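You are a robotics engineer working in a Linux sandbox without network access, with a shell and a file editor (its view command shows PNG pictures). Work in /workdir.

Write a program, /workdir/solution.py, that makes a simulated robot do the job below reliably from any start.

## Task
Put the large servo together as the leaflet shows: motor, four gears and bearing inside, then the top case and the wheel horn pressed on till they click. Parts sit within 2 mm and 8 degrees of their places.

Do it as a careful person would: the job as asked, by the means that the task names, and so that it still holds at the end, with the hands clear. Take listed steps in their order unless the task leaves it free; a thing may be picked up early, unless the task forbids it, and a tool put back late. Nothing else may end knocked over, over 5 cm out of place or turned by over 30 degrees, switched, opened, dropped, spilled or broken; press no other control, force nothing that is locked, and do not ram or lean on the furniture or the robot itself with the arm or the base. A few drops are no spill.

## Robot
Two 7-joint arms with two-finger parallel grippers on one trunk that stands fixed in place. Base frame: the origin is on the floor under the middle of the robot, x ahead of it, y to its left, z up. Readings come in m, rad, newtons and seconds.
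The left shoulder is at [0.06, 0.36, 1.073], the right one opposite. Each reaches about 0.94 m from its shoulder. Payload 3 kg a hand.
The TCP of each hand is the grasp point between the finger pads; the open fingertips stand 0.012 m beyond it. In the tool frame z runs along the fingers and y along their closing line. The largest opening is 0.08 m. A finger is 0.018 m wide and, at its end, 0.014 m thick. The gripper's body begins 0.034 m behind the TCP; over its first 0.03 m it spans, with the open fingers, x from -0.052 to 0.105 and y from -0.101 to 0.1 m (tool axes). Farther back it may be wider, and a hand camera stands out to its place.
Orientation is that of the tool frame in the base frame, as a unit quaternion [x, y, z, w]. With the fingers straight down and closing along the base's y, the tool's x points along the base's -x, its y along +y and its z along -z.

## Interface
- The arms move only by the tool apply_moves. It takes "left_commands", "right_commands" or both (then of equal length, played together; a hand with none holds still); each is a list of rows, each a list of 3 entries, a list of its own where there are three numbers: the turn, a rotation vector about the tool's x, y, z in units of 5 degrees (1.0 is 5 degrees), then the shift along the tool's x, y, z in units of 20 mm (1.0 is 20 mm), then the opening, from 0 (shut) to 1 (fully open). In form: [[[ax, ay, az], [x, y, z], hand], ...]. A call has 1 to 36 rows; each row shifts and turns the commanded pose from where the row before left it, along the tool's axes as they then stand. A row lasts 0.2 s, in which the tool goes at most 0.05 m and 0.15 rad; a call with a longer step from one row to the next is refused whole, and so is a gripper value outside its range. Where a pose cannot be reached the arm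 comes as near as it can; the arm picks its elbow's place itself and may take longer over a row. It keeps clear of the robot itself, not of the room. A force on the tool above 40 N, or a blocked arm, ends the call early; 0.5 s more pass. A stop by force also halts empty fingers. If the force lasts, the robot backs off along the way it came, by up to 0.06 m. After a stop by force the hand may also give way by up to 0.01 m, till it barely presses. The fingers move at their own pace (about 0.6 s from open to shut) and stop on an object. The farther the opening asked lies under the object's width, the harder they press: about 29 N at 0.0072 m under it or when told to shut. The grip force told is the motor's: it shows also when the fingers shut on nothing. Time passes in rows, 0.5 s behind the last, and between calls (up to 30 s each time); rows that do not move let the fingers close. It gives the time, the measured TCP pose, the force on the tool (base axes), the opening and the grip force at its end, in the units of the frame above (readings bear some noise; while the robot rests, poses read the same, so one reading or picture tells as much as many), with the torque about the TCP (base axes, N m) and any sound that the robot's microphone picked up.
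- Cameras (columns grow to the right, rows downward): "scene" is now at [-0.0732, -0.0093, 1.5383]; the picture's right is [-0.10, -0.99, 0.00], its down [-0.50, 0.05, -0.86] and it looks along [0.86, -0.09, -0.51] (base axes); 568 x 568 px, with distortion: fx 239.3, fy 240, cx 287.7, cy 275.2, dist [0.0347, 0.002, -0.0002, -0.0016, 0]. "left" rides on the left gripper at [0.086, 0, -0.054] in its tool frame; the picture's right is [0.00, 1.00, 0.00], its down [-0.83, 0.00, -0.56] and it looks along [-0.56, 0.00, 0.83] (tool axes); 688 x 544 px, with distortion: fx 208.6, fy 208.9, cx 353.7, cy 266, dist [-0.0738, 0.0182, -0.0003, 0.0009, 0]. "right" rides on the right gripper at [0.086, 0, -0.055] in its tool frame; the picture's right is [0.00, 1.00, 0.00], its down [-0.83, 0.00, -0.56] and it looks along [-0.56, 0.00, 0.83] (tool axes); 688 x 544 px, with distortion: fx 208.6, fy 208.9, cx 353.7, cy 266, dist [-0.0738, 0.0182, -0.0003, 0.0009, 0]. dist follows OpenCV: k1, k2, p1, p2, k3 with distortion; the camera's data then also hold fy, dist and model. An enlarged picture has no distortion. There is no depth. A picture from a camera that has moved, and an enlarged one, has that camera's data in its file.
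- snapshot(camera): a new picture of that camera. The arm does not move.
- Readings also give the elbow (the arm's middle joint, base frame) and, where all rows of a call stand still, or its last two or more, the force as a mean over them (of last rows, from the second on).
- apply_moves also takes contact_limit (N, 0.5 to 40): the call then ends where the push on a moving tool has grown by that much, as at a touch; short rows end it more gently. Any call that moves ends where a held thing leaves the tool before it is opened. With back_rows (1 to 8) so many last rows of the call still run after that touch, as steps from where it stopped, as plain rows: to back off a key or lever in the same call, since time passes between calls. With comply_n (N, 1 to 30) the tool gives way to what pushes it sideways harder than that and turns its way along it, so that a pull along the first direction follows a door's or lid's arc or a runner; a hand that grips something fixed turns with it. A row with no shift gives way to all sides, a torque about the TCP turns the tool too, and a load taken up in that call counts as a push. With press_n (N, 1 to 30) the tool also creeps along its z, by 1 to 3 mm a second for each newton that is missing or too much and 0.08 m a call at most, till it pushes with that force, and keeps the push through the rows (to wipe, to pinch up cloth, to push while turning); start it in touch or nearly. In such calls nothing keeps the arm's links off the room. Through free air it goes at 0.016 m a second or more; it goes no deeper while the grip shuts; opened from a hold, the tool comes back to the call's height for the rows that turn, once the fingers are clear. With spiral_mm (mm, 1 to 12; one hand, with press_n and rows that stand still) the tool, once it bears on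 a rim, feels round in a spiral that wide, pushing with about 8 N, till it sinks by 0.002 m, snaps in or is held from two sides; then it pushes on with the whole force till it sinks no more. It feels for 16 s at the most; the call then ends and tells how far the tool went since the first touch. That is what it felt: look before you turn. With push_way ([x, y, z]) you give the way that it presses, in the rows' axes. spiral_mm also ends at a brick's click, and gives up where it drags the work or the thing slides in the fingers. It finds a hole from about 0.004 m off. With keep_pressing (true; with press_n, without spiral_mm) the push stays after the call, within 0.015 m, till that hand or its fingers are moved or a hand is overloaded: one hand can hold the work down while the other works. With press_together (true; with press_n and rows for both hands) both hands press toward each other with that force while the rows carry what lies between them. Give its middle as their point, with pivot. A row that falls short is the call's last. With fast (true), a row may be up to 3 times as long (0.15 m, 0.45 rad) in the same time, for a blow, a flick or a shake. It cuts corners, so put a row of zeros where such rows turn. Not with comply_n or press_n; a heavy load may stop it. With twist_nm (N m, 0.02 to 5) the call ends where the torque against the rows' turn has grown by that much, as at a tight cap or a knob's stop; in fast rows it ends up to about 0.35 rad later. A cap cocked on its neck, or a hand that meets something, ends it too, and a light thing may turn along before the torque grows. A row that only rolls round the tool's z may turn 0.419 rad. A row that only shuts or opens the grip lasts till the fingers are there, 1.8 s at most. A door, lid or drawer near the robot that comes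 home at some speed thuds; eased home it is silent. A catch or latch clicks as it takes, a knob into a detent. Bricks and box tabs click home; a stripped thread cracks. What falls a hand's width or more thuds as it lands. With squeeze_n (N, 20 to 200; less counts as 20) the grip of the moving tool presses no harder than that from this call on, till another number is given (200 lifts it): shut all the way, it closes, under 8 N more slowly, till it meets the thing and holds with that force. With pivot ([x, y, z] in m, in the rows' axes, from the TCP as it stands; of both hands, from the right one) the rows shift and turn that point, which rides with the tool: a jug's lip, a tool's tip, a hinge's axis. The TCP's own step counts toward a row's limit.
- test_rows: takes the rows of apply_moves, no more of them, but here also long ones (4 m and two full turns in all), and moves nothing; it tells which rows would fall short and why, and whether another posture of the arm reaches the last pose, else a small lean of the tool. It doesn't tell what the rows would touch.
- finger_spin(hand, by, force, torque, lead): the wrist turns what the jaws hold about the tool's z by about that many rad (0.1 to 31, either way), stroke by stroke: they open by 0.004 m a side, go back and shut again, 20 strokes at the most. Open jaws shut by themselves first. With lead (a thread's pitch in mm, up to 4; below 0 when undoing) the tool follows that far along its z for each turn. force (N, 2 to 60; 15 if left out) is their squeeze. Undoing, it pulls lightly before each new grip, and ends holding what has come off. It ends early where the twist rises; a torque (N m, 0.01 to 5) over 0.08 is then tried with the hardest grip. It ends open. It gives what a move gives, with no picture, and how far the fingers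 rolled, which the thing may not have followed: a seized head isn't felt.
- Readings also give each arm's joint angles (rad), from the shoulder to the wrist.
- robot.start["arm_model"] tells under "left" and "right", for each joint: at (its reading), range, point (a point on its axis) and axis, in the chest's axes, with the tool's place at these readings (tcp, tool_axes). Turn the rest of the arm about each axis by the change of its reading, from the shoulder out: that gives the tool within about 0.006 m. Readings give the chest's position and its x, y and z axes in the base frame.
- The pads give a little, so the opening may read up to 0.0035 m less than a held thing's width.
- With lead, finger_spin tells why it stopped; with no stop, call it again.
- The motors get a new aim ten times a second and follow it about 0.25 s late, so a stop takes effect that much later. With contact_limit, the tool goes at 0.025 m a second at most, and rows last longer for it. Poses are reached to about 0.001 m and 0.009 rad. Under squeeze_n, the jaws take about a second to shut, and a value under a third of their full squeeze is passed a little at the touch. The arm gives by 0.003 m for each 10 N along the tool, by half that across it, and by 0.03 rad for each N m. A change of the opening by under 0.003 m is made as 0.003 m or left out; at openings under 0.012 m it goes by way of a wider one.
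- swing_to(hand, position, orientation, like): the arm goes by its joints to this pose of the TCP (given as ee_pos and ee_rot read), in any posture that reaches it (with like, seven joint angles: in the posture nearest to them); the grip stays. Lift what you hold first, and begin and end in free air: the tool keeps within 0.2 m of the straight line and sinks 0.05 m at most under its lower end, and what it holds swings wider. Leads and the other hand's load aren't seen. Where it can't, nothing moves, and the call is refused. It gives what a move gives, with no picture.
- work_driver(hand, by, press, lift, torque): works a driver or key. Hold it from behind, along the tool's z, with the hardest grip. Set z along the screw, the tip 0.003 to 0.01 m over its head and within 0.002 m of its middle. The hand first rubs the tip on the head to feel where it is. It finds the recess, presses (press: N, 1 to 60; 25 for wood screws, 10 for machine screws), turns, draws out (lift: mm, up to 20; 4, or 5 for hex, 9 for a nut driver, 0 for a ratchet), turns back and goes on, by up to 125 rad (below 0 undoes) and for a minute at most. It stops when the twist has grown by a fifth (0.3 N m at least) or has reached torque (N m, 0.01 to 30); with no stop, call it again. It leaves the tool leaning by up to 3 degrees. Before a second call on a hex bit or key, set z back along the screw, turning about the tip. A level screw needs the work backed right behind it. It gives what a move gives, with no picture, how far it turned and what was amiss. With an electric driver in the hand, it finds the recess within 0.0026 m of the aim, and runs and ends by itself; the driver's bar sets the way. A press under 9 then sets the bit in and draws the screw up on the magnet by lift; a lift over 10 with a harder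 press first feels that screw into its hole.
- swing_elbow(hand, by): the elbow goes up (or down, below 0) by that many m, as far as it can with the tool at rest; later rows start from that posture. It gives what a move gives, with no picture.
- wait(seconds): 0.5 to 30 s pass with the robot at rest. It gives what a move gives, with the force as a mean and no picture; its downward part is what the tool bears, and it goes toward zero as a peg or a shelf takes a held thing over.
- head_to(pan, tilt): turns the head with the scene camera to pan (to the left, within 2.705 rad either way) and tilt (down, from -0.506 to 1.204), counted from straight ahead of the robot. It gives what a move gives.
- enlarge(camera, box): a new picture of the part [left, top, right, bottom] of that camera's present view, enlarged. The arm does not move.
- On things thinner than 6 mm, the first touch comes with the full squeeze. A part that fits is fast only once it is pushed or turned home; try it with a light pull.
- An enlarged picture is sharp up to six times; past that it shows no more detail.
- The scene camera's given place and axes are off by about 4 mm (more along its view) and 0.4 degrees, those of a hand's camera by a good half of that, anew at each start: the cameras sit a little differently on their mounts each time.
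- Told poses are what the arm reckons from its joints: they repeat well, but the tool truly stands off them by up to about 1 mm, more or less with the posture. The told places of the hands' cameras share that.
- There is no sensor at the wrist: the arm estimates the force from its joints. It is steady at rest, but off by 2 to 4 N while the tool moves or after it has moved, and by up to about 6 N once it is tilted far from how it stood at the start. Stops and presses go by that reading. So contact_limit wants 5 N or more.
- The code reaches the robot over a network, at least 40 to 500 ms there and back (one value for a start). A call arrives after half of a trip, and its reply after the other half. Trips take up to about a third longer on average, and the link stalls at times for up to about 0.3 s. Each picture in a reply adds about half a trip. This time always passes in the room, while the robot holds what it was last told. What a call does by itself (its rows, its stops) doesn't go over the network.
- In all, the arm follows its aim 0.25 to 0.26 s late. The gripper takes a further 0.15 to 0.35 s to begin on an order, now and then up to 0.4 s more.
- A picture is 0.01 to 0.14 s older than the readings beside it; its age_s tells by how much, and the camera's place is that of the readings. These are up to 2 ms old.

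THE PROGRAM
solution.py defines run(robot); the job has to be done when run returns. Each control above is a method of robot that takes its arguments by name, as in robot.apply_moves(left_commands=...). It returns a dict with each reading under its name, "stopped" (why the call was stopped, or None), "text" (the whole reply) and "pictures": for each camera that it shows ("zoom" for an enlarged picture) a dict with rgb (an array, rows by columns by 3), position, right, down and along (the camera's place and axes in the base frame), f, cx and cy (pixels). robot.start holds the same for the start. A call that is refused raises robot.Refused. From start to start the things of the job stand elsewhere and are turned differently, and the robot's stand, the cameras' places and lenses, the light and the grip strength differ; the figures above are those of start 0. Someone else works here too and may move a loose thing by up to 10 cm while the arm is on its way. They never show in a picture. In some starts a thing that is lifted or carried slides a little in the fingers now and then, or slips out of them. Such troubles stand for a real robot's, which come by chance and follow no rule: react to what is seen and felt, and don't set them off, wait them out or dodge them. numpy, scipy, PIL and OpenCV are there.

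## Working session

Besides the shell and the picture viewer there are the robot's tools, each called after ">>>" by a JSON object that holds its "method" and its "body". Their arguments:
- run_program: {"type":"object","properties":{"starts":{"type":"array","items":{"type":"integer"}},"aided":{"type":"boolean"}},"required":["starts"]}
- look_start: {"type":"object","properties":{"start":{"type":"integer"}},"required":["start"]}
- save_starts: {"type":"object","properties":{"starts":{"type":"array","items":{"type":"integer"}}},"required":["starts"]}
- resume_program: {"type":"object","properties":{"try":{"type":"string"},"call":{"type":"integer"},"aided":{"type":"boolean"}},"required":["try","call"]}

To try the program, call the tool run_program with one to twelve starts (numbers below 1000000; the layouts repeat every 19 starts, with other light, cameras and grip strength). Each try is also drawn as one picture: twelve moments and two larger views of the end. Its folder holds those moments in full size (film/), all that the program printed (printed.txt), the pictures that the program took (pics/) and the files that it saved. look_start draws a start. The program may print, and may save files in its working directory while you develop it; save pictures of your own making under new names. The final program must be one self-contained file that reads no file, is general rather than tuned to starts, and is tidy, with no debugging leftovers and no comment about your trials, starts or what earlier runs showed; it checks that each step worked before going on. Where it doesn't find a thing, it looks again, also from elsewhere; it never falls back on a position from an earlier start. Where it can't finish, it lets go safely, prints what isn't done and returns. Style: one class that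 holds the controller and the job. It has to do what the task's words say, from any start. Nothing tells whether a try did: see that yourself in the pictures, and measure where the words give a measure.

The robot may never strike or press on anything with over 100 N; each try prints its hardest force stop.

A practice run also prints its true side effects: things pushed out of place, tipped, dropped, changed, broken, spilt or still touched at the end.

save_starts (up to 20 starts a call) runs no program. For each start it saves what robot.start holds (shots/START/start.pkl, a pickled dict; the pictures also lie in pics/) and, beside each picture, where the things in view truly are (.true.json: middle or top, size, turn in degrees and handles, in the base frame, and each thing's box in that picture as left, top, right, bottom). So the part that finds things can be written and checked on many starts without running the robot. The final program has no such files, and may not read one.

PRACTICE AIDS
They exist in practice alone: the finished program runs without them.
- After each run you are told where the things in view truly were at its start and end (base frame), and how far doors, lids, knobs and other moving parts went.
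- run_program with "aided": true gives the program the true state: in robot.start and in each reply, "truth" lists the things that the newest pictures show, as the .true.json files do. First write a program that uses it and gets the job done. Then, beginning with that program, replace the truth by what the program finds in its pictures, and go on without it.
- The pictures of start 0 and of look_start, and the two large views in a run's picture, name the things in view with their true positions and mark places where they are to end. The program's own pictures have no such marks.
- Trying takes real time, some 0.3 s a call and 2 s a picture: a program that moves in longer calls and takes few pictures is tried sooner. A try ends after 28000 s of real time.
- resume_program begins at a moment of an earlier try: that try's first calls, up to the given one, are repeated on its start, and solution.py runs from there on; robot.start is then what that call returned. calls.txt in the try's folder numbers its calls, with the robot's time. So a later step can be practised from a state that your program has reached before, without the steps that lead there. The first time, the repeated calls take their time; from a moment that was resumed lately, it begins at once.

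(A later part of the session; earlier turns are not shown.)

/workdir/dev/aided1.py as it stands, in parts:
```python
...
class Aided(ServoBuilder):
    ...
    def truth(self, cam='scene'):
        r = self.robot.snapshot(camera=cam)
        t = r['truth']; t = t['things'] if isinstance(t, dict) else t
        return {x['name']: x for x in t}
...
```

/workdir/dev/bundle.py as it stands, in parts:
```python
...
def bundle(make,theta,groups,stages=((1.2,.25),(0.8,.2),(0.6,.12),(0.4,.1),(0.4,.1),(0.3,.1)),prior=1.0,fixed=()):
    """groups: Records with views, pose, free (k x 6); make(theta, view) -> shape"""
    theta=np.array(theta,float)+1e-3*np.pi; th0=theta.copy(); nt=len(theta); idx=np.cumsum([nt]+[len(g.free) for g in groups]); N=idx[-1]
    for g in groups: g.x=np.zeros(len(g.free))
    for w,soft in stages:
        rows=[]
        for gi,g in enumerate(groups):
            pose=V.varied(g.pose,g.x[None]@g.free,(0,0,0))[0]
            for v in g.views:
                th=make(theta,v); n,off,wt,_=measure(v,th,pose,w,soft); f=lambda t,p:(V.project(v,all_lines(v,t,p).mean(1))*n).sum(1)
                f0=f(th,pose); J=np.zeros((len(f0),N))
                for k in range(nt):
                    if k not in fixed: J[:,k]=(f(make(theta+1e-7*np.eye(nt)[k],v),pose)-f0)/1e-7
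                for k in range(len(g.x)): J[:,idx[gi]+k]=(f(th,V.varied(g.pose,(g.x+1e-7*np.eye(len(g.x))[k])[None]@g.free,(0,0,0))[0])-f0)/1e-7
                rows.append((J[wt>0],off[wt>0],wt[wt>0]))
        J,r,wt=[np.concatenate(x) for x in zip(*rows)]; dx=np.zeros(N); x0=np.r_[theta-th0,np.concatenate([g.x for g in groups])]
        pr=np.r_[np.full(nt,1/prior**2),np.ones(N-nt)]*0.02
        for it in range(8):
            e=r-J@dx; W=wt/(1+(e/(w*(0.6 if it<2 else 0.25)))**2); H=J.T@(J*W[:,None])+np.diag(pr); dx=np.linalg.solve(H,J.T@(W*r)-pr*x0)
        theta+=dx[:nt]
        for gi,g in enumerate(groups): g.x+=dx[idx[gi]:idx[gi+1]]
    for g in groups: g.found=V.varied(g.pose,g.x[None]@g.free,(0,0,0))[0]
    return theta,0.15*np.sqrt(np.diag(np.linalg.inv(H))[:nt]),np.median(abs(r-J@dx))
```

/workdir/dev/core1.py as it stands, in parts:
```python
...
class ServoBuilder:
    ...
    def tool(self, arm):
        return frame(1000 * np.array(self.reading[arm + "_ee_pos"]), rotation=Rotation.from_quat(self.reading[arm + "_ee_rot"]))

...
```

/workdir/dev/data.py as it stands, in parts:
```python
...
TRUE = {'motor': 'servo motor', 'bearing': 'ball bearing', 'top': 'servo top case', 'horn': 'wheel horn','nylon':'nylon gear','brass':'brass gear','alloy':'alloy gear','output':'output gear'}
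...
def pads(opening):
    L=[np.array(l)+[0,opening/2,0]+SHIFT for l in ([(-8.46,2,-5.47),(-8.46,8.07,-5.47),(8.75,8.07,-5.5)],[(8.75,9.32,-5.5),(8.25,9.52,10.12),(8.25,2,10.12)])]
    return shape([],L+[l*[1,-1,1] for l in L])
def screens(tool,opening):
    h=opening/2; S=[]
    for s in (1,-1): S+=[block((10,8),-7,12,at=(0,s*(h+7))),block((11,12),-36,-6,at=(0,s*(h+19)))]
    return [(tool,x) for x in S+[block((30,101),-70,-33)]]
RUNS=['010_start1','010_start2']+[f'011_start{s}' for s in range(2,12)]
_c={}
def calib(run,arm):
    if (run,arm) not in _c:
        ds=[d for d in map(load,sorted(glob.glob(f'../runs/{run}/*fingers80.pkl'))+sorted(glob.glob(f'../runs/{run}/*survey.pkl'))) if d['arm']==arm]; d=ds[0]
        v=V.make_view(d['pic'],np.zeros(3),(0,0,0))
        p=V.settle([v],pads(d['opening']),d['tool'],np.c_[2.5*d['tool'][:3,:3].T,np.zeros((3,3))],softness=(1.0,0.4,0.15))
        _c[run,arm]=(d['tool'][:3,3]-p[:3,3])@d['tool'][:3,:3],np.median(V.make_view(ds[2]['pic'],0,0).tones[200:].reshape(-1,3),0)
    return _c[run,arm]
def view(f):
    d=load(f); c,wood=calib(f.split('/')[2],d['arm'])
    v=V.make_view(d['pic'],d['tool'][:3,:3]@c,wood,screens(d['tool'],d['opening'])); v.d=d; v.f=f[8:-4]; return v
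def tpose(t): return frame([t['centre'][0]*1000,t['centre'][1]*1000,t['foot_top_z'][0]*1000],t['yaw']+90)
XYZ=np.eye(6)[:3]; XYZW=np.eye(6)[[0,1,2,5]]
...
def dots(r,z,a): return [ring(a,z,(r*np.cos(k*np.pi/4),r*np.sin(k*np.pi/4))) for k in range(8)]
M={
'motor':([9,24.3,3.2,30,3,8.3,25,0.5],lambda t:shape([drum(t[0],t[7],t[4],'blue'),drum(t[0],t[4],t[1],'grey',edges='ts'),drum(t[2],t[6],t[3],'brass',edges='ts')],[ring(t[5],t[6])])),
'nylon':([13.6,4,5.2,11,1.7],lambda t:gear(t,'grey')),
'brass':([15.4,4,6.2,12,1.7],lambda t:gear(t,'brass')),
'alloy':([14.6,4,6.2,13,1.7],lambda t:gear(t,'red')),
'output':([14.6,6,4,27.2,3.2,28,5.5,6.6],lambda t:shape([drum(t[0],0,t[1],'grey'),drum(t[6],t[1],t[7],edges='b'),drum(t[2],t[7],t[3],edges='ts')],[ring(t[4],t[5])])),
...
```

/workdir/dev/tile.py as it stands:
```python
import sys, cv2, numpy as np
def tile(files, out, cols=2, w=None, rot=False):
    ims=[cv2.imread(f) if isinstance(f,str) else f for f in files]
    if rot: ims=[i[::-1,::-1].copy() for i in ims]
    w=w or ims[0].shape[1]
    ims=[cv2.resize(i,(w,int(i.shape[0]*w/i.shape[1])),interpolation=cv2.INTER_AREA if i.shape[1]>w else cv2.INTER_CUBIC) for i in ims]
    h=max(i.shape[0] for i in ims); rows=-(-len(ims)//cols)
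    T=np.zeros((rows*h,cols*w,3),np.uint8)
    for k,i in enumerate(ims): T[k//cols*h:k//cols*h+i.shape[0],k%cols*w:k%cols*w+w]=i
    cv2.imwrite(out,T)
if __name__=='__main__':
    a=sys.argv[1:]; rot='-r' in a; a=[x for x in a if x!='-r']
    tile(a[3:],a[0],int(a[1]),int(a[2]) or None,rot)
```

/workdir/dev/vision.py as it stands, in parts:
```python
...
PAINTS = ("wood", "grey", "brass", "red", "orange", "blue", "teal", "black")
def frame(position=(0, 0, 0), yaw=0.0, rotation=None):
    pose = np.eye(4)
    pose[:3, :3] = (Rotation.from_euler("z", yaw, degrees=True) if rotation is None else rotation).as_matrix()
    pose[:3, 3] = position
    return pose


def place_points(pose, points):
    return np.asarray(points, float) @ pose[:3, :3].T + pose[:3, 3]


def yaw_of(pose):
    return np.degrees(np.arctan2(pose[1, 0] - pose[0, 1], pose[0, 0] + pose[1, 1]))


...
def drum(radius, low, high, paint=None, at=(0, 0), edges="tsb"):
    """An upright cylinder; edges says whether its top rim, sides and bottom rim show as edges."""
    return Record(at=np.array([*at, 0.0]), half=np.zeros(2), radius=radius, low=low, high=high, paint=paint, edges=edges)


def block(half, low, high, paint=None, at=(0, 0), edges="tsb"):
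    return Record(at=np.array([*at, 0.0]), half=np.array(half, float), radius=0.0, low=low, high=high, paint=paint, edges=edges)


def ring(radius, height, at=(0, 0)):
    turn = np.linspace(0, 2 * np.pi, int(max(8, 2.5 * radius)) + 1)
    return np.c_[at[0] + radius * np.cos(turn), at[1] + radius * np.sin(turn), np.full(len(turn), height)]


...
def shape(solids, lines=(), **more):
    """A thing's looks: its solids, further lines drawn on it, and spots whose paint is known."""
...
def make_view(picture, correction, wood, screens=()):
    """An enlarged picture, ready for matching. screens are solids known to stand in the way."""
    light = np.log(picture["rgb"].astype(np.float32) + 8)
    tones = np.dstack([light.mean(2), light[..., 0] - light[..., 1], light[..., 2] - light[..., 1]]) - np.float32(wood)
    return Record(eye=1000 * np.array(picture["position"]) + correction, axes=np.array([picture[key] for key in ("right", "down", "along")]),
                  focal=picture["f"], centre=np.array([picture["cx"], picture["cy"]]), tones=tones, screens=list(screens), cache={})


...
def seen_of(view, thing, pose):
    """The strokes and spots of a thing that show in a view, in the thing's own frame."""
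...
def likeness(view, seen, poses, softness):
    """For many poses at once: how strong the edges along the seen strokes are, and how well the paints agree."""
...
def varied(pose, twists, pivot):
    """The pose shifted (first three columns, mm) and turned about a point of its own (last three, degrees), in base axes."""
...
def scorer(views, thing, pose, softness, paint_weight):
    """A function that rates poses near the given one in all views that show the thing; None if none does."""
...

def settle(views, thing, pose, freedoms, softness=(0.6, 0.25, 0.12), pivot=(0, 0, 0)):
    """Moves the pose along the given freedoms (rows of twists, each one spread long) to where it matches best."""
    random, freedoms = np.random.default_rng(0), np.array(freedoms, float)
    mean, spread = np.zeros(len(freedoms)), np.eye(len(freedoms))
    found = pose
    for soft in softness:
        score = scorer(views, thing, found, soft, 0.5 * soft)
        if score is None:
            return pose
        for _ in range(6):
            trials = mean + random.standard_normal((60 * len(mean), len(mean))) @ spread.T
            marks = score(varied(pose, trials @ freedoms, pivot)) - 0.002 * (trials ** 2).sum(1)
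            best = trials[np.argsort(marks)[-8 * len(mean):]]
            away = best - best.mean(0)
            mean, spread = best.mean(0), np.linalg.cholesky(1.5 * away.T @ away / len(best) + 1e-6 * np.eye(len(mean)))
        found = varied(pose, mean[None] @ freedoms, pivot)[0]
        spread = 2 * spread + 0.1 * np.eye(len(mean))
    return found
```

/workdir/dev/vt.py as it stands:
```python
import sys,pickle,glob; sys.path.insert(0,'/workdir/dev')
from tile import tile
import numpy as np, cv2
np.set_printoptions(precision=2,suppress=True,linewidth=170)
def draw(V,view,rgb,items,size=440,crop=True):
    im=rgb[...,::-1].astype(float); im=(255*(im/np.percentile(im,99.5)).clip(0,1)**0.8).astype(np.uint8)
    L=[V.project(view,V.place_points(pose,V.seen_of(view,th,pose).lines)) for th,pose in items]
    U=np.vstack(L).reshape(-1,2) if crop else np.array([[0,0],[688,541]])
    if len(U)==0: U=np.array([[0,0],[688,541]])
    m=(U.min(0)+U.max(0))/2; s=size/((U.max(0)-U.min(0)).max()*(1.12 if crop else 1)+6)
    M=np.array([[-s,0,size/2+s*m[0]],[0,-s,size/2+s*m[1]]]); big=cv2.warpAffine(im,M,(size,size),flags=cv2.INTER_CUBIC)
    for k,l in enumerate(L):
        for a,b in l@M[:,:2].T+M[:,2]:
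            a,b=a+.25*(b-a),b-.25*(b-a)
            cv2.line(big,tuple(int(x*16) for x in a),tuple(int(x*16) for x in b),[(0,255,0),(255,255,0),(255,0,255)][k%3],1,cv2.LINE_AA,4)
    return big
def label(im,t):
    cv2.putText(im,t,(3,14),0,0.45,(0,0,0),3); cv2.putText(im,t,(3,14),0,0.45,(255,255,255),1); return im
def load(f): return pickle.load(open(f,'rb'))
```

```bash
cd /workdir/dev; python - <<'EOF'
s=open('vision.py').read()
i=s.index('def settle')
s=s[:i]+'''def settle(views, thing, pose, freedoms, softness=(0.6, 0.25, 0.12), pivot=(0, 0, 0)):
    """Moves the pose along the given freedoms (rows of twists, each one spread long) to where it matches best."""
    random, freedoms = np.random.default_rng(0), np.array(freedoms, float)
    size = len(freedoms)
    mean, spread, count = np.zeros(size), 1.3 * np.eye(size), 700 * size
    found, best = pose, np.zeros((1, size))
    for soft in softness:
        score = scorer(views, thing, found, soft, 0.5 * soft)
        if score is None:
            return pose
        for _ in range(6):
            trials = np.vstack([best[-size:], mean + random.standard_normal((count, size)) @ spread.T])
            marks = score(varied(pose, trials @ freedoms, pivot)) - 0.002 * (trials ** 2).sum(1)
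            best, weights = trials[np.argsort(marks)[-8 * size:]], np.arange(8 * size) ** 2 + 1.0
            mean, count = np.average(best, 0, weights), 80 * size
            spread = np.linalg.cholesky(1.5 * np.atleast_2d(np.cov(best.T, aweights=weights)) + 1e-6 * np.eye(size))
        found = varied(pose, mean[None] @ freedoms, pivot)[0]
        spread = np.linalg.cholesky(4 * spread @ spread.T + 0.02 * np.eye(size))
    return found
'''
open('vision.py','w').write(s)
s=open('data.py').read()
s=s.replace("    return shape([],L+[l*[1,-1,1] for l in L])","""    th=shape([],L+[l*[1,-1,1] for l in L]); th.spots=np.array([(x,s*(opening/2+y),z) for s in (1,-1) for y in (2,4.5,7) for x,z in ((-7,-5.5),(0,-5.5),(8.5,0),(8.3,9))]); th.paints=np.full(len(th.spots),V.PAINTS.index('black'))
    return th""")
s=s.replace("""        v=V.make_view(d['pic'],np.zeros(3),(0,0,0))
""","""        wood=np.median(V.make_view(ds[2]['pic'],0,0).tones[200:].reshape(-1,3),0); v=V.make_view(d['pic'],np.zeros(3),wood)
""").replace(",np.median(V.make_view(ds[2]['pic'],0,0).tones[200:].reshape(-1,3),0)\n",",wood\n")
open('data.py','w').write(s)
EOF
cat > t4.py <<'EOF'
from data import *
import time
for run in RUNS:
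    out=[]
    for f in sorted(glob.glob(f'../runs/{run}/*fingers*.pkl')):
        d=load(f); v=V.make_view(d['pic'],np.zeros(3),calib(run,d['arm'])[1]); th=pads(d['opening']); R=[]
        for off in np.random.default_rng(1).normal(0,3,(6,3))*np.r_[0,np.ones(5)][:,None]:
            t0=time.time(); p0=d['tool'].copy(); p0[:3,3]+=off
            p=V.settle([v],th,p0,np.c_[3*d['tool'][:3,:3].T,np.zeros((3,3))],softness=(1.0,0.4,0.15)); R.append(V.scorer([v],th,p,0.15,0)(p[None])[0])
        out.append(f"{min(R):.2f}/{max(R):.2f} {V.likeness(v,V.seen_of(v,th,p),p[None],.2)[1][0]:.2f}")
    print(run,out,round(time.time()-t0,2))
EOF
python t4.py; time python t3.py motor nylon brass alloy output bearing horn top
```

```text
010_start1 ['0.86/0.86 0.77', '0.72/0.85 0.85', '0.85/0.85 0.96', '0.81/0.81 0.95'] 0.04
010_start2 ['0.86/0.86 0.95', '0.85/0.85 0.96', '0.86/0.86 0.99', '0.83/0.83 0.99'] 0.03
011_start2 ['0.86/0.86 0.95', '0.85/0.86 0.95', '0.86/0.86 0.99', '0.84/0.84 0.99'] 0.04
011_start3 ['0.86/0.86 0.65', '0.84/0.84 0.72', '0.84/0.84 0.97', '0.54/0.80 0.94'] 0.04
011_start4 ['0.85/0.85 0.71', '0.84/0.84 0.77', '0.84/0.84 0.88', '0.79/0.79 0.91'] 0.04
011_start5 ['0.85/0.85 0.91', '0.82/0.82 0.92', '0.85/0.85 0.99', '0.86/0.86 0.99'] 0.04
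011_start6 ['0.83/0.83 0.92', '0.83/0.83 0.93', '0.84/0.84 0.99', '0.82/0.82 0.98'] 0.04
011_start7 ['0.85/0.85 0.95', '0.84/0.84 0.96', '0.81/0.81 0.87', '0.79/0.79 0.94'] 0.05
011_start8 ['0.86/0.86 0.76', '0.85/0.85 0.81', '0.84/0.84 0.97', '0.78/0.78 0.94'] 0.04
011_start9 ['0.85/0.85 0.88', '0.83/0.83 0.92', '0.85/0.85 0.99', '0.81/0.81 1.00'] 0.04
011_start10 ['0.86/0.86 0.93', '0.84/0.84 0.95', '0.85/0.85 0.99', '0.80/0.80 0.99'] 0.04
011_start11 ['0.84/0.84 0.70', '0.84/0.84 0.72', '0.83/0.83 0.96', '0.79/0.79 0.94'] 0.04
motor [ 9.08 24.54  3.5  30.    3.54  8.52 25.19  0.55] [0.02 0.04 0.03 1.06 0.06 0.06 0.04 0.06] 0.038 
   vs truth (tool axes) [-0.61 -0.24  0.39] [0.53 0.68 0.6 ] multi [ 0.6  -1.12 -0.79 -1.22  0.16 -0.33]
nylon [13.99  4.01  5.58 10.9   1.77] [0.04 0.05 0.03 0.06 0.05] 0.079 
   vs truth (tool axes) [ 1.25 -0.32 -0.79] [0.62 0.65 0.39] multi [ 1.5  -1.36 -0.91  1.2  -0.57 -0.41]
brass [15.7   3.8   6.53 11.64  1.76] [0.03 0.04 0.02 0.04 0.05] 0.087 
   vs truth (tool axes) [ 1.35 -0.06 -1.13] [0.58 0.54 0.66] multi [ 1.06  0.74 -1.01  0.65  0.31 -2.37]Traceback (most recent call last):
  File "/workdir/dev/t3.py", line 14, in <module>
    th,sd,m=bundle(lambda t,v:make(t),t0,G,fixed=fixed,stages=((0.8,.25),(0.6,.2),(0.5,.15),(0.5,.15)) if key in('nylon','brass','alloy','output') else ((0.6,.2),(0.5,.12),(0.4,.1),(0.3,.1)))
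            ~~~~~~^^^^^^^^^^^^^^^^^^^^^^^^^^^^^^^^^^^^^^^^^^^^^^^^^^^^^^^^^^^^^^^^^^^^^^^^^^^^^^^^^^^^^^^^^^^^^^^^^^^^^^^^^^^^^^^^^^^^^^^^^^^^^^^^^^^^^^^^^^^^^^^^^^^^^^^^^^^^^^^^^^^^^^^^^^^^^
  File "/workdir/dev/bundle.py", line 34, in bundle
    if k not in fixed: J[:,k]=(f(make(theta+1e-7*np.eye(nt)[k],v),pose)-f0)/1e-7
                               ~^^^^^^^^^^^^^^^^^^^^^^^^^^^^^^^^^^^^^^^
  File "/workdir/dev/bundle.py", line 31, in <lambda>
    th=make(theta,v); n,off,wt,_=measure(v,th,pose,w,soft); f=lambda t,p:(V.project(v,all_lines(v,t,p).mean(1))*n).sum(1)
                                                                          ~~~~~~~~~~~~~~~~~~~~~~~~~~~~~~~~~~~~~^~
ValueError: operands could not be broadcast together with shapes (105,2) (107,2) 

real	0m18.164s
user	0m26.549s
sys	0m0.635s
```

```bash
cd /workdir/dev; sed -i 's/theta=np.array(theta,float)+1e-3\*np.pi/theta=np.array(theta,float)+1e-4*np.pi*np.arange(1,len(theta)+1)/' bundle.py; time python t3.py alloy output bearing horn top
```

```text
alloy [14.98  3.7   6.62 12.71  1.76] [0.03 0.04 0.02 0.04 0.05] 0.071 
   vs truth (tool axes) [ 0.28 -0.05 -0.17] [0.44 0.38 0.49] multi [ 0.71 -0.84 -0.77  0.45 -0.07 -0.24]
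output [14.98  6.06  3.97 27.11  3.39 28.    5.5   6.6 ] [0.03 0.03 0.02 0.05 0.06 1.06 0.06 1.06] 0.065 
   vs truth (tool axes) [ 0.1  -0.14  0.06] [0.82 0.78 0.41] multi [ 1.57 -1.07 -0.83 -1.19  0.14 -0.47]
bearing [7.8  0.43 6.32 6.46 5.36 7.  ] [0.03 0.05 0.03 0.03 0.03 1.06] 0.042 
   vs truth (tool axes) [ 1.46 -0.19 -0.87] [0.63 0.58 0.5 ] multi [ 0.27  0.67 -0.09  0.22 -0.29 -1.28]
horn [17.01  8.41 12.14  8.2   0.04 13.    9.01 13.51  1.01  3.18 13.63] [0.03 0.03 0.03 0.11 0.1  1.06 0.04 0.04 0.02 0.04 0.03] 0.044 
   vs truth (tool axes) [-0.35 -0.05 -0.23] [0.39 0.6  0.34] multi [-0.69  0.13 -0.19 -0.44 -0.1  -0.58]
top [ 20.76  38.03  35.31  10.04   4.62 -16.97  35.82  16.21  33.05   1.61] [0.02 0.05 0.05 0.03 0.05 0.06 0.06 0.08 0.09 0.07] 0.072 
   vs truth (tool axes) [ 0.71 -0.07 -0.6 ] [0.7  0.97 0.5 ] multi [ 1.6  -2.45 -1.18 -0.31  0.67 -0.42]
real	0m25.835s
user	0m37.482s
sys	0m0.627s
```

View /tmp/a.png

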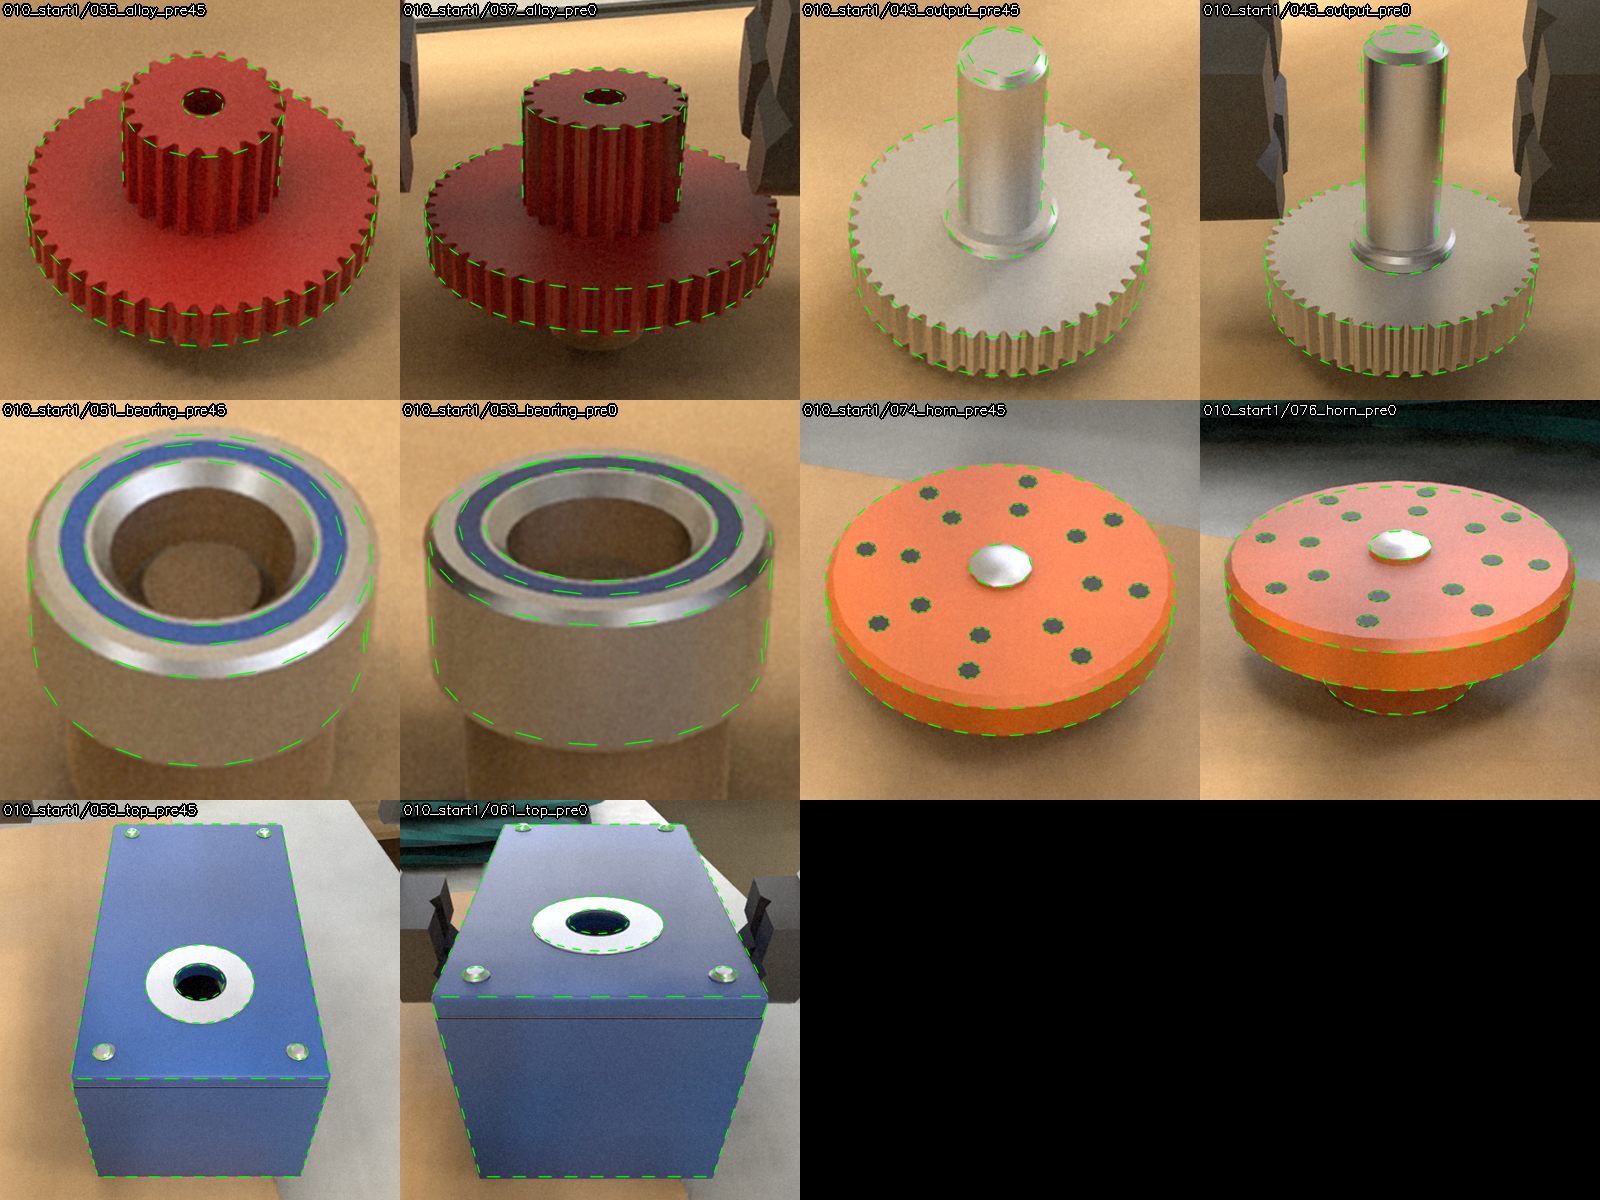

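```bash
cd /workdir; python - <<'EOF'
import sys; sys.path.insert(0,'dev')
from vt import *
ims=[]
for f in ['runs/010_start1/017_motor_case.pkl','runs/010_start1/025_nylon_case.pkl','runs/010_start2/033_brass_case.pkl','runs/010_start2/017_motor_case.pkl','runs/010_start2/018_motor_done.pkl','runs/010_start2/058_bearing_done.pkl']:
    im=load(f)['pic']['rgb'][::-1,::-1,::-1].astype(float); ims.append(label((255*(im/np.percentile(im,99.5)).clip(0,1)**0.7).astype(np.uint8).copy(),f))
tile(ims,'/tmp/a.png',3,600)
EOF
```

```text
(no output)
```

View /tmp/a.png

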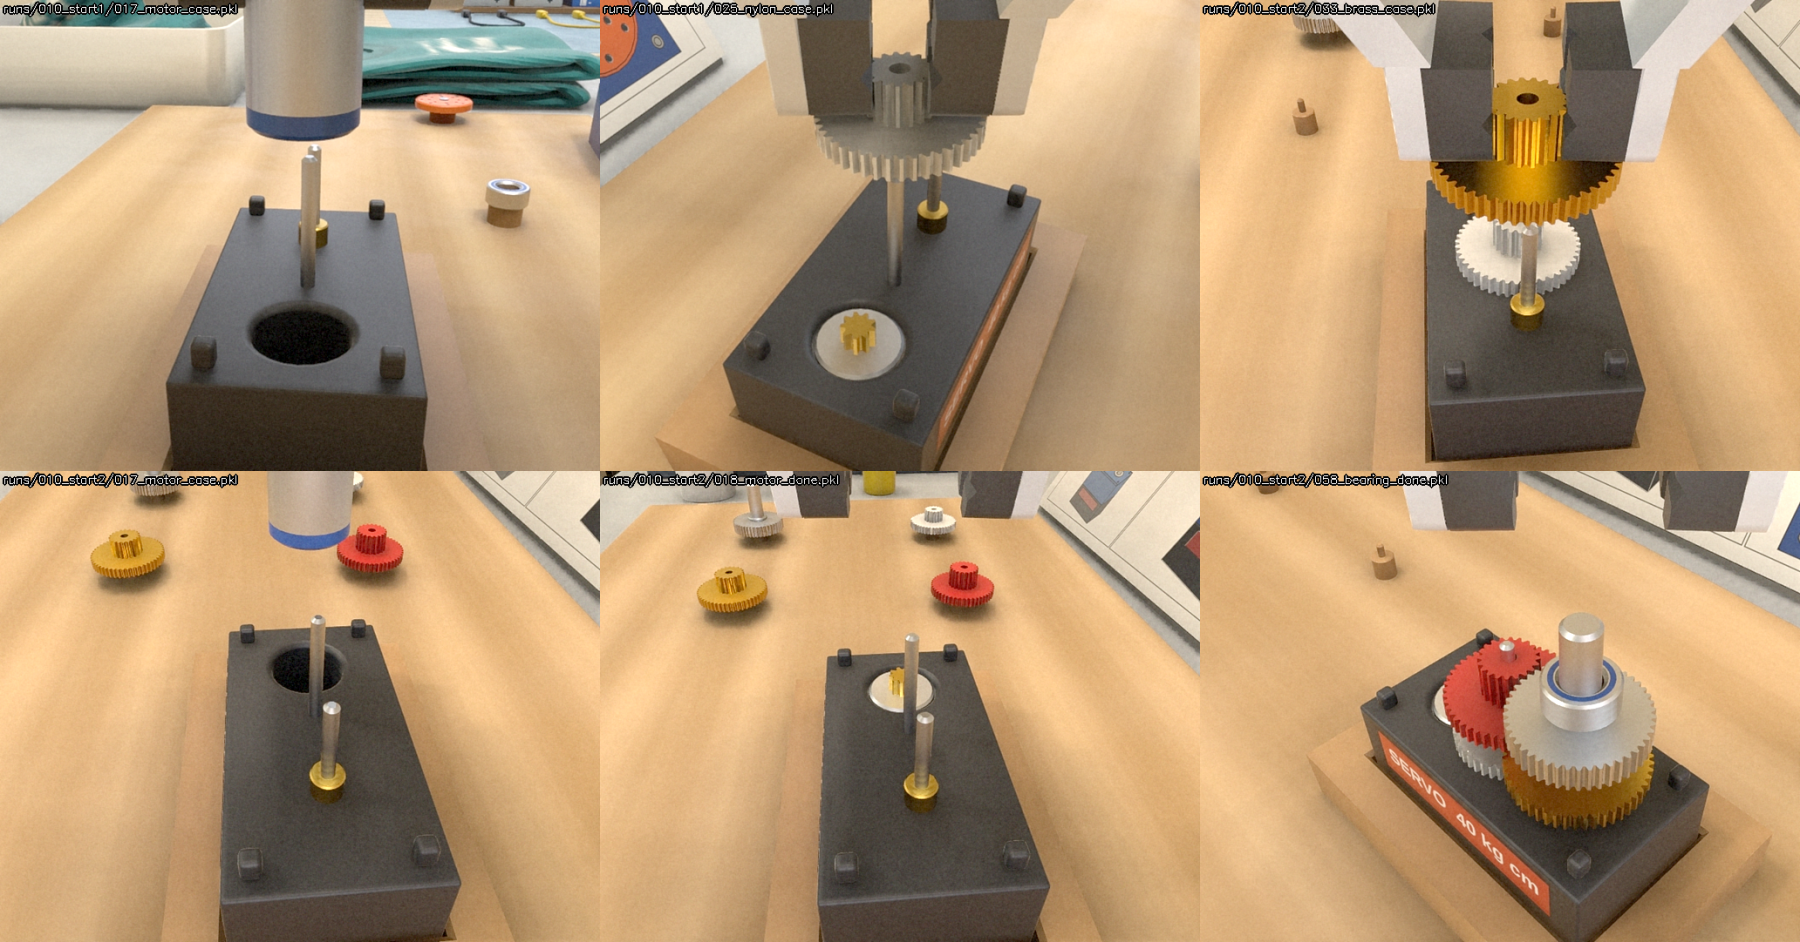

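```bash
cd /workdir/dev; python - <<'EOF'
s=open('vision.py').read()
s=s.replace('''    turn = np.linspace(0, 2 * np.pi, int(max(8, 2.5 * radius)) + 1)
''','''    turn = np.linspace(0, 2 * np.pi, int(8 + 2 * radius) + 1)
    radius = radius * (1 + turn[1] ** 2 / 12)
''')
open('vision.py','w').write(s)
EOF
cat >> data.py <<'EOF'
SEAT={'motor':(21.5,-26),'nylon':(4,0),'brass':(-17,5),'alloy':(4,11),'output':(-17,17),'bearing':(-17,24),'top':(0,0),'horn':(-17,37)}
def seat(case,k): return case@frame((0,*SEAT[k]))
def casem(t):
    lab=[(-t[0]-t[2],a*t[3],z) for a,z in ((1,t[4]),(-1,t[4]),(-1,t[5]),(1,t[5]),(1,t[4]))]
    return shape([block(t[:2],-17,t[17],'black',edges='ts'),drum(t[6],0,t[7],at=(0,t[8]),edges='ts'),drum(t[6],5,t[9],at=(0,t[10]),edges='ts'),drum(t[11],0,t[18],'brass',at=(0,t[10]))]+[block((t[12],t[12]),0,t[13],at=(a*t[14],b*t[15]),edges='ts') for a in (1,-1) for b in (1,-1)],[lab,ring(t[19],t[20],(0,t[16]))])
CASE0=[21,38,0.1,30.5,-2.5,-15.5,1.5,27.3,4,23.3,-17,3.2,1.5,4.7,15,33,21.5,0,4.5,9.7,-0.8]
def cased(v):
    d=v.d
    for n in d['fitted']:
        k=n.split()[0]; v.screens+=[(seat(d['case'],k),block(s.half+1,s.low-.5,s.high+1) if not s.radius else drum(s.radius+1,s.low-.5,s.high+1)) for s in M[k][1](M[k][0]).solids]
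    k=v.f.split('_')[-2]
    if v.f.endswith('case') and TRUE[k] in d['truth']:
        v.screens+=[(tpose(d['truth'][TRUE[k]]),block(s.half+1,s.low-1,s.high+1) if not s.radius else drum(s.radius+1.5,s.low-1,s.high+1)) for s in M[k][1](M[k][0]).solids]
    v.screens.append((d['case'],block((31,48),-34,-18)))
    return v
EOF
cat > t5.py <<'EOF'
from data import *
G=[];ims=[]
for run in RUNS[:2]:
    for f in sorted(glob.glob(f'../runs/{run}/*_case.pkl')+glob.glob(f'../runs/{run}/*_done.pkl')):
        v=view(f)
        if 'top case' in v.d['fitted'] or 'top_done' in f or 'horn' in f: continue
        k=f.split('_')[-2]
        if 'done' in f and not any(n.startswith(k) for n in v.d['fitted']): v.d['fitted'].append(k)
        cased(v); fr=XYZW*1.5
        G.append(Record(views=[v],truth=v.d['case'],pose=V.settle([v],casem(CASE0),v.d['case'],fr),free=fr))
th,sd,m=bundle(lambda t,v:casem(t),CASE0,G,fixed=(17,1),stages=((0.8,.2),(0.6,.15),(0.5,.1),(0.4,.1)))
print(th,'\n',sd,m)
for g in G:
    p=V.settle(g.views,casem(th),g.truth,XYZW*1.5)
    print(g.views[0].f,g.views[0].d['arm'][0],p[:3,3]-g.truth[:3,3],round(V.yaw_of(p),2),p[:3,3]-g.found[:3,3],V.scorer(g.views,casem(th),p,.15,0)(p[None]))
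for g in G[:12:3]: v=g.views[0]; ims.append(label(draw(V,v,v.d['pic']['rgb'],[(casem(th),g.found)],440),v.f))
tile(ims,'/tmp/a.png',4)
EOF
time python t5.py
```

```text
[ 20.93  38.     0.35  30.26  -2.07 -15.61   1.54  27.67   4.14  23.7  -16.97   3.5    1.75   4.86  15.61  32.82  21.51   0.01   5.04   9.71  -0.79] 
 [0.01 1.06 0.02 0.07 0.05 0.06 0.02 0.05 0.05 0.07 0.04 0.03 0.01 0.03 0.02 0.03 1.06 1.06 0.06 1.06 1.06] 0.060817761451288914
010_start1/017_motor_case l [-2.19  0.79 -0.42] -0.04 [-0.   -0.06 -0.09] [0.7]
010_start1/018_motor_done l [-1.91  1.25 -0.26] -0.05 [ 0.01 -0.17 -0.09] [0.7]
010_start1/025_nylon_case l [-1.81  0.69 -0.35] -0.09 [ 0.02 -0.03  0.02] [0.69]
010_start1/026_nylon_done l [-1.81  0.46 -0.09] 0.01 [-0.01  0.02  0.08] [0.69]
010_start1/033_brass_case r [-0.76  1.23 -0.93] 0.02 [-0.02  0.03 -0.05] [0.71]
010_start1/034_brass_done r [-0.49  0.86 -0.34] 0.04 [-0.03 -0.05  0.03] [0.72]
010_start1/041_alloy_case l [-1.76  1.24 -0.35] 0.09 [ 0.   -0.03 -0.05] [0.7]
010_start1/042_alloy_done l [-2.29  1.53 -0.41] -0.14 [ 0.01  0.02 -0.12] [0.7]
010_start1/049_output_case l [-1.84  0.88 -0.11] -0.06 [-0.01 -0.01 -0.03] [0.69]
010_start1/050_output_done l [-2.3   0.6  -0.26] -0.13 [ 0.05 -0.02 -0.04] [0.69]
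010_start1/057_bearing_case r [-0.31  1.35 -1.11] 0.06 [-0.03 -0.09  0.13] [0.68]
010_start1/058_bearing_done r [ 0.14  0.88 -1.11] 0.54 [-0.   -0.04  0.08] [0.7]
010_start1/072_top_case r [-0.49  1.24 -0.85] 0.62 [ 0.01 -0.06  0.18] [0.72]
010_start2/017_motor_case r [-0.52  0.14  0.24] -0.39 [0.01 0.04 0.05] [0.71]
010_start2/018_motor_done r [-1.02  0.7   0.14] -0.39 [ 0.03  0.09 -0.1 ] [0.71]
010_start2/025_nylon_case l [-1.11 -0.41 -1.32] 0.07 [0.01 0.03 0.05] [0.71]
010_start2/026_nylon_done l [-0.19 -0.95 -1.21] 0.03 [0.01 0.02 0.05] [0.71]
010_start2/033_brass_case r [ 0.22 -0.29  0.23] -0.44 [ 0.03  0.13 -0.1 ] [0.72]
010_start2/034_brass_done r [ 0.36 -0.06  0.12] -0.42 [ 0.   -0.01  0.02] [0.71]
010_start2/041_alloy_case l [-0.66 -0.99 -1.21] 0.08 [ 0.07  0.09 -0.08] [0.7]
010_start2/042_alloy_done l [-0.58 -0.22 -1.62] -0.1 [ 0.19 -0.28 -0.43] [0.68]
010_start2/049_output_case r [1.38 0.81 0.35] -0.4 [-0.03  0.   -0.05] [0.74]
010_start2/050_output_done r [1.4  0.55 0.31] -0.42 [ 0.03  0.   -0.04] [0.75]
010_start2/057_bearing_case r [1.1  0.7  0.01] -0.46 [ 0.06  0.   -0.05] [0.69]
010_start2/058_bearing_done r [0.91 0.58 0.05] -0.28 [ 0.04 -0.   -0.02] [0.69]
010_start2/065_top_case r [-0.06  0.25  0.11] -0.41 [0.01 0.02 0.02] [0.72]
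real	0m17.899s
user	0m26.267s
sys	0m0.568s
```

```bash
cd /workdir/dev; cat >> data.py <<'EOF'
M['motor']=([9.0,24.4,3.45,29.8,3.5,8.45,25,0.55],M['motor'][1])
M['nylon']=([14.1,4.05,5.6,11.0,1.7],M['nylon'][1])
M['brass']=([15.85,3.85,6.55,11.8,1.7],M['brass'][1])
M['alloy']=([14.95,3.7,6.55,12.7,1.7],M['alloy'][1])
M['output']=([14.9,6.05,3.95,27.1,3.3,28,5.5,6.6],M['output'][1])
M['bearing']=([7.85,0.45,6.4,6.5,5.4,7.1],M['bearing'][1])
M['horn']=([17,8.4,12.15,8.1,0.1,13,9,13.5,0.97,3.1,13.6,16.2],lambda t:shape([drum(t[0],t[1],t[2],'orange',edges='sb'),drum(t[11],t[2],t[5],edges='t'),drum(t[3],t[4],t[1],'orange',edges='sb')],dots(t[6],t[5],t[8])+dots(t[7],t[5],t[8])+[ring(t[9],t[10])]))
M['top']=([20.9,38,35.5,10,4.6,-17,36,16.3,33.2,1.6],M['top'][1])
def inhand_free(tool,s=1.5,tilt=2.):
    R=tool[:3,:3]; return np.array([np.r_[s*R[:,0],0,0,0],np.r_[s*R[:,2],0,0,0],np.r_[.3*R[:,1],0,0,0],np.r_[0,0,0,tilt*R[:,1]]])
EOF
cat > t6.py <<'EOF'
from data import *
import time
for key in sys.argv[1:]:
    t0,make=M[key]; th=make(t0); A=[];B=[];S=[]; mid=(0,0,max(s.high for s in th.solids)/2)
    for run in RUNS:
        for f in sorted(glob.glob(f'../runs/{run}/*{key}_pre0.pkl')):
            n=int(f.split('/')[-1][:3]); g=glob.glob(f'../runs/{run}/{n+(3 if run<"011" else 1):03d}_{key}_above.pkl')
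            v=view(f); t=v.d['truth'].get(TRUE[key])
            if not t or not g: continue
            p=V.settle([v],th,tpose(t),(XYZW if key in('top','horn') else XYZ)*1.5); h=np.linalg.inv(v.d['tool'])@p
            A.append(h[:3,3]-(np.linalg.inv(v.d['tool'])@tpose(t))[:3,3])
            w=view(g[0]); h0=h.copy(); h0[1,3]=0; fr=inhand_free(w.d['tool'])
            if key=='horn': fr=np.vstack([fr,np.eye(6)[5]])
            q=V.settle([w],th,w.d['tool']@h0,fr,pivot=mid); h2=np.linalg.inv(w.d['tool'])@q
            B.append(np.r_[V.place_points(h2,mid)-V.place_points(h0,mid),(q[:3,2]@w.d['tool'][:3,:3]-UPv@w.d['tool'][:3,:3])[0]*57.3] if (UPv:=V.UP) is not None else 0)
            S.append([V.scorer([v],th,p,.15,0)(p[None])[0],V.scorer([w],th,q,.15,0)(q[None])[0]])
    A,B,S=map(np.array,(A,B,S)); md=np.median(B,0)
    print(key,'pre0-truth',A.mean(0),A.std(0),'| above-pre0',md,1.48*np.median(abs(B-md),0),'max',abs(B-md).max(0),'score',S.min(0),S.mean(0))
EOF
time python t6.py motor nylon brass alloy output bearing horn top
```

```text
motor pre0-truth [-0.42 -0.24  0.06] [0.55 0.67 0.75] | above-pre0 [ 0.44  0.14  0.05 -0.52] [0.95 0.46 0.41 1.16] max [1.67 1.61 1.51 2.84] score [0.52 0.6 ] [0.64 0.69]
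nylon pre0-truth [ 0.57 -0.29 -0.11] [0.77 0.66 0.51] | above-pre0 [-0.32 -0.86  0.47 -0.37] [0.51 0.41 0.22 0.37] max [0.93 1.98 1.06 3.07] score [0.53 0.41] [0.57 0.5 ]
brass pre0-truth [ 0.59 -0.12 -0.34] [0.61 0.58 0.6 ] | above-pre0 [ 0.45  0.34 -0.04 -0.78] [0.69 0.54 0.68 0.84] max [1.23 1.03 2.06 2.8 ] score [0.71 0.73] [0.73 0.76]
alloy pre0-truth [ 0.21 -0.02 -0.14] [0.61 0.39 0.6 ] | above-pre0 [-0.37 -0.48  0.44 -0.7 ] [1.03 1.07 0.58 0.73] max [2.43 1.58 0.93 2.5 ] score [0.73 0.71] [0.75 0.75]
output pre0-truth [ 0.38 -0.16 -0.17] [0.77 0.81 0.38] | above-pre0 [-0.39 -0.34  0.31 -0.2 ] [0.54 0.85 0.2  0.44] max [0.92 1.19 1.32 0.73] score [0.55 0.43] [0.57 0.51]
bearing pre0-truth [ 0.29 -0.16  0.09] [0.33 0.59 0.48] | above-pre0 [ 0.46  0.   -0.38 -0.33] [0.97 0.58 0.41 0.33] max [1.45 0.79 1.51 1.49] score [0.73 0.63] [0.75 0.73]
horn pre0-truth [-0.56 -0.03 -0.01] [0.39 0.62 0.33] | above-pre0 [ 0.21 -0.24 -0.46  0.26] [0.64 0.49 0.42 0.43] max [1.79 0.87 0.85 3.32] score [0.73 0.45] [0.77 0.7 ]
top pre0-truth [ 0.48 -0.04 -0.23] [0.74 0.97 0.51] | above-pre0 [-0.35  0.35  0.05 -0.17] [0.4  0.56 0.49 0.3 ] max [3.59 1.1  1.04 2.97] score [0.69 0.28] [0.74 0.7 ]
real	0m34.209s
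user	1m1.708s
sys	0m0.511s
```

```bash
cd /workdir/dev; python - <<'EOF'
from data import *
for f in sorted(glob.glob('../runs/011_start3/*.pkl')):
    d=load(f); print(f[-22:],d['arm'][0],V.place_points(np.linalg.inv(d['tool']),1000*np.array(d['pic']['position'])),d['pic'].get('age_s'))
print(d['pic'].keys())
d=load('../runs/009_start0/'+sorted(os.listdir('../runs/009_start0'))[3]) if 0 else None
EOF
grep -n "enlarge" ../runs/011_start3/calls.txt | head -3; ls ../runs/011_start3/pics | head -4; cat ../runs/011_start3/pics/$(ls ../runs/011_start3/pics | grep json | head -1) | head -30
```

```text
art3/001_fingers30.pkl l [ 85.49  -0.63 -54.07] 0.05
art3/002_fingers80.pkl l [ 85.59  -0.63 -54.07] 0.037
_start3/003_survey.pkl l [ 85.59  -0.63 -54.07] 0.027
_start3/004_survey.pkl l [ 85.59  -0.63 -54.07] 0.05
_start3/005_survey.pkl l [ 85.59  -0.63 -54.07] 0.04
art3/006_fingers30.pkl r [ 85.2  -0.3 -54.2] 0.041
art3/007_fingers80.pkl r [ 85.2  -0.3 -54.2] 0.038
_start3/008_survey.pkl r [ 85.2  -0.3 -54.2] 0.038
_start3/009_survey.pkl r [ 85.2  -0.4 -54.2] 0.029
_start3/010_survey.pkl r [ 85.2  -0.3 -54.2] 0.039
rt3/011_motor_pre0.pkl r [ 85.15  -0.   -54.27] 0.02
t3/012_motor_above.pkl r [ 85.61  -0.2  -53.87] 0.044
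rt3/013_nylon_pre0.pkl l [ 85.11  -1.   -53.88] 0.025
t3/014_nylon_above.pkl l [ 85.21  -0.29 -53.81] 0.026
rt3/015_brass_pre0.pkl r [ 85.37  -0.31 -54.31] 0.049
t3/016_brass_above.pkl r [ 85.62  -0.12 -54.44] 0.037
rt3/017_alloy_pre0.pkl l [ 85.65  -0.79 -53.52] 0.051
t3/018_alloy_above.pkl l [ 85.06  -0.11 -53.78] 0.032
t3/019_output_pre0.pkl l [ 85.26  -0.45 -54.3 ] 0.051
3/020_output_above.pkl l [ 85.24  -0.61 -53.75] 0.032
3/021_bearing_pre0.pkl r [ 85.5   -0.29 -54.43] 0.021
/022_bearing_above.pkl r [ 84.95  -0.03 -54.27] 0.025
tart3/023_top_pre0.pkl r [ 86.06  -0.35 -54.26] 0.024
art3/024_top_above.pkl r [ 85.79  -0.68 -54.49] 0.022
art3/025_horn_pre0.pkl r [ 85.89   0.38 -53.95] 0.036
rt3/026_horn_above.pkl r [ 85.11   0.13 -55.02] 0.051
dict_keys(['position', 'right', 'down', 'along', 'f', 'cx', 'cy', 'age_s', 'rgb'])
4:4 6.8 s enlarge
6:6 8.6 s enlarge
8:8 9.0 s enlarge
000_left.json
000_left.png
000_right.json
000_right.png
{"position": [0.4266, 0.2622, 1.078], "right": [-0.0017, 1.0, -0.0005], "down": [0.8287, 0.0016, 0.5596], "along": [0.5596, 0.0006, -0.8287], "f": 208.6, "cx": 353.7, "cy": 266.0, "fy": 208.9, "dist": [-0.0738, 0.0182, -0.0003, 0.0009, 0], "model": "radial", "age_s": 0.025}
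```

```bash
cd /workdir/dev; python - <<'EOF'
s=open('data.py').read()
s=s.replace("    d=load(f); c,wood=calib(f.split('/')[2],d['arm'])\n","    d=load(f); c,wood=calib(f.split('/')[2],d['arm']); d['tool'][:3,3]=1000*np.array(d['pic']['position'])-d['tool'][:3,:3]@_c[f.split('/')[2],d['arm'],0]\n")
s=s.replace("        wood=np.median","        _c[run,arm,0]=V.place_points(np.linalg.inv(d['tool']),1000*np.array(d['pic']['position']))\n        wood=np.median")
open('data.py','w').write(s)
EOF
time python t6.py motor nylon brass alloy output bearing horn top
```

```text
motor pre0-truth [-0.42 -0.24  0.06] [0.55 0.67 0.75] | above-pre0 [ 0.01  0.01  0.33 -0.52] [0.44 0.17 0.53 0.95] max [0.83 1.01 0.78 2.63] score [0.52 0.6 ] [0.64 0.7 ]
nylon pre0-truth [ 0.56 -0.29 -0.11] [0.74 0.66 0.49] | above-pre0 [-0.04 -0.02  0.02 -0.01] [0.25 0.15 0.37 0.4 ] max [0.7  0.54 0.48 2.64] score [0.54 0.49] [0.57 0.52]
brass pre0-truth [ 0.65 -0.11 -0.38] [0.56 0.58 0.61] | above-pre0 [ 0.21  0.11  0.11 -0.65] [0.42 0.33 0.61 0.97] max [1.05 0.39 1.13 2.76] score [0.71 0.73] [0.73 0.76]
alloy pre0-truth [ 0.23 -0.02 -0.15] [0.58 0.39 0.61] | above-pre0 [-0.06  0.1  -0.03 -1.16] [0.4  0.1  0.58 0.8 ] max [1.31 0.79 1.   3.02] score [0.73 0.74] [0.75 0.77]
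output pre0-truth [ 0.37 -0.16 -0.17] [0.76 0.81 0.37] | above-pre0 [-0.24 -0.    0.06 -0.32] [0.14 0.15 0.23 0.58] max [0.67 0.67 0.44 0.83] score [0.54 0.46] [0.57 0.51]
bearing pre0-truth [ 0.29 -0.16  0.09] [0.33 0.59 0.48] | above-pre0 [ 0.23  0.01 -0.35 -0.29] [0.19 0.09 0.23 0.45] max [0.85 0.2  1.17 2.27] score [0.73 0.7 ] [0.75 0.75]
horn pre0-truth [-0.56 -0.03 -0.01] [0.39 0.62 0.33] | above-pre0 [ 0.29 -0.05 -0.3   0.26] [0.18 0.16 0.38 0.47] max [1.19 0.35 0.86 3.54] score [0.73 0.45] [0.77 0.7 ]
top pre0-truth [ 0.48 -0.04 -0.23] [0.74 0.97 0.51] | above-pre0 [-0.16  0.11  0.23 -0.17] [0.31 0.14 0.3  0.29] max [2.69 1.02 1.08 2.64] score [0.69 0.26] [0.74 0.7 ]
real	0m38.915s
user	1m8.135s
sys	0m0.510s
```

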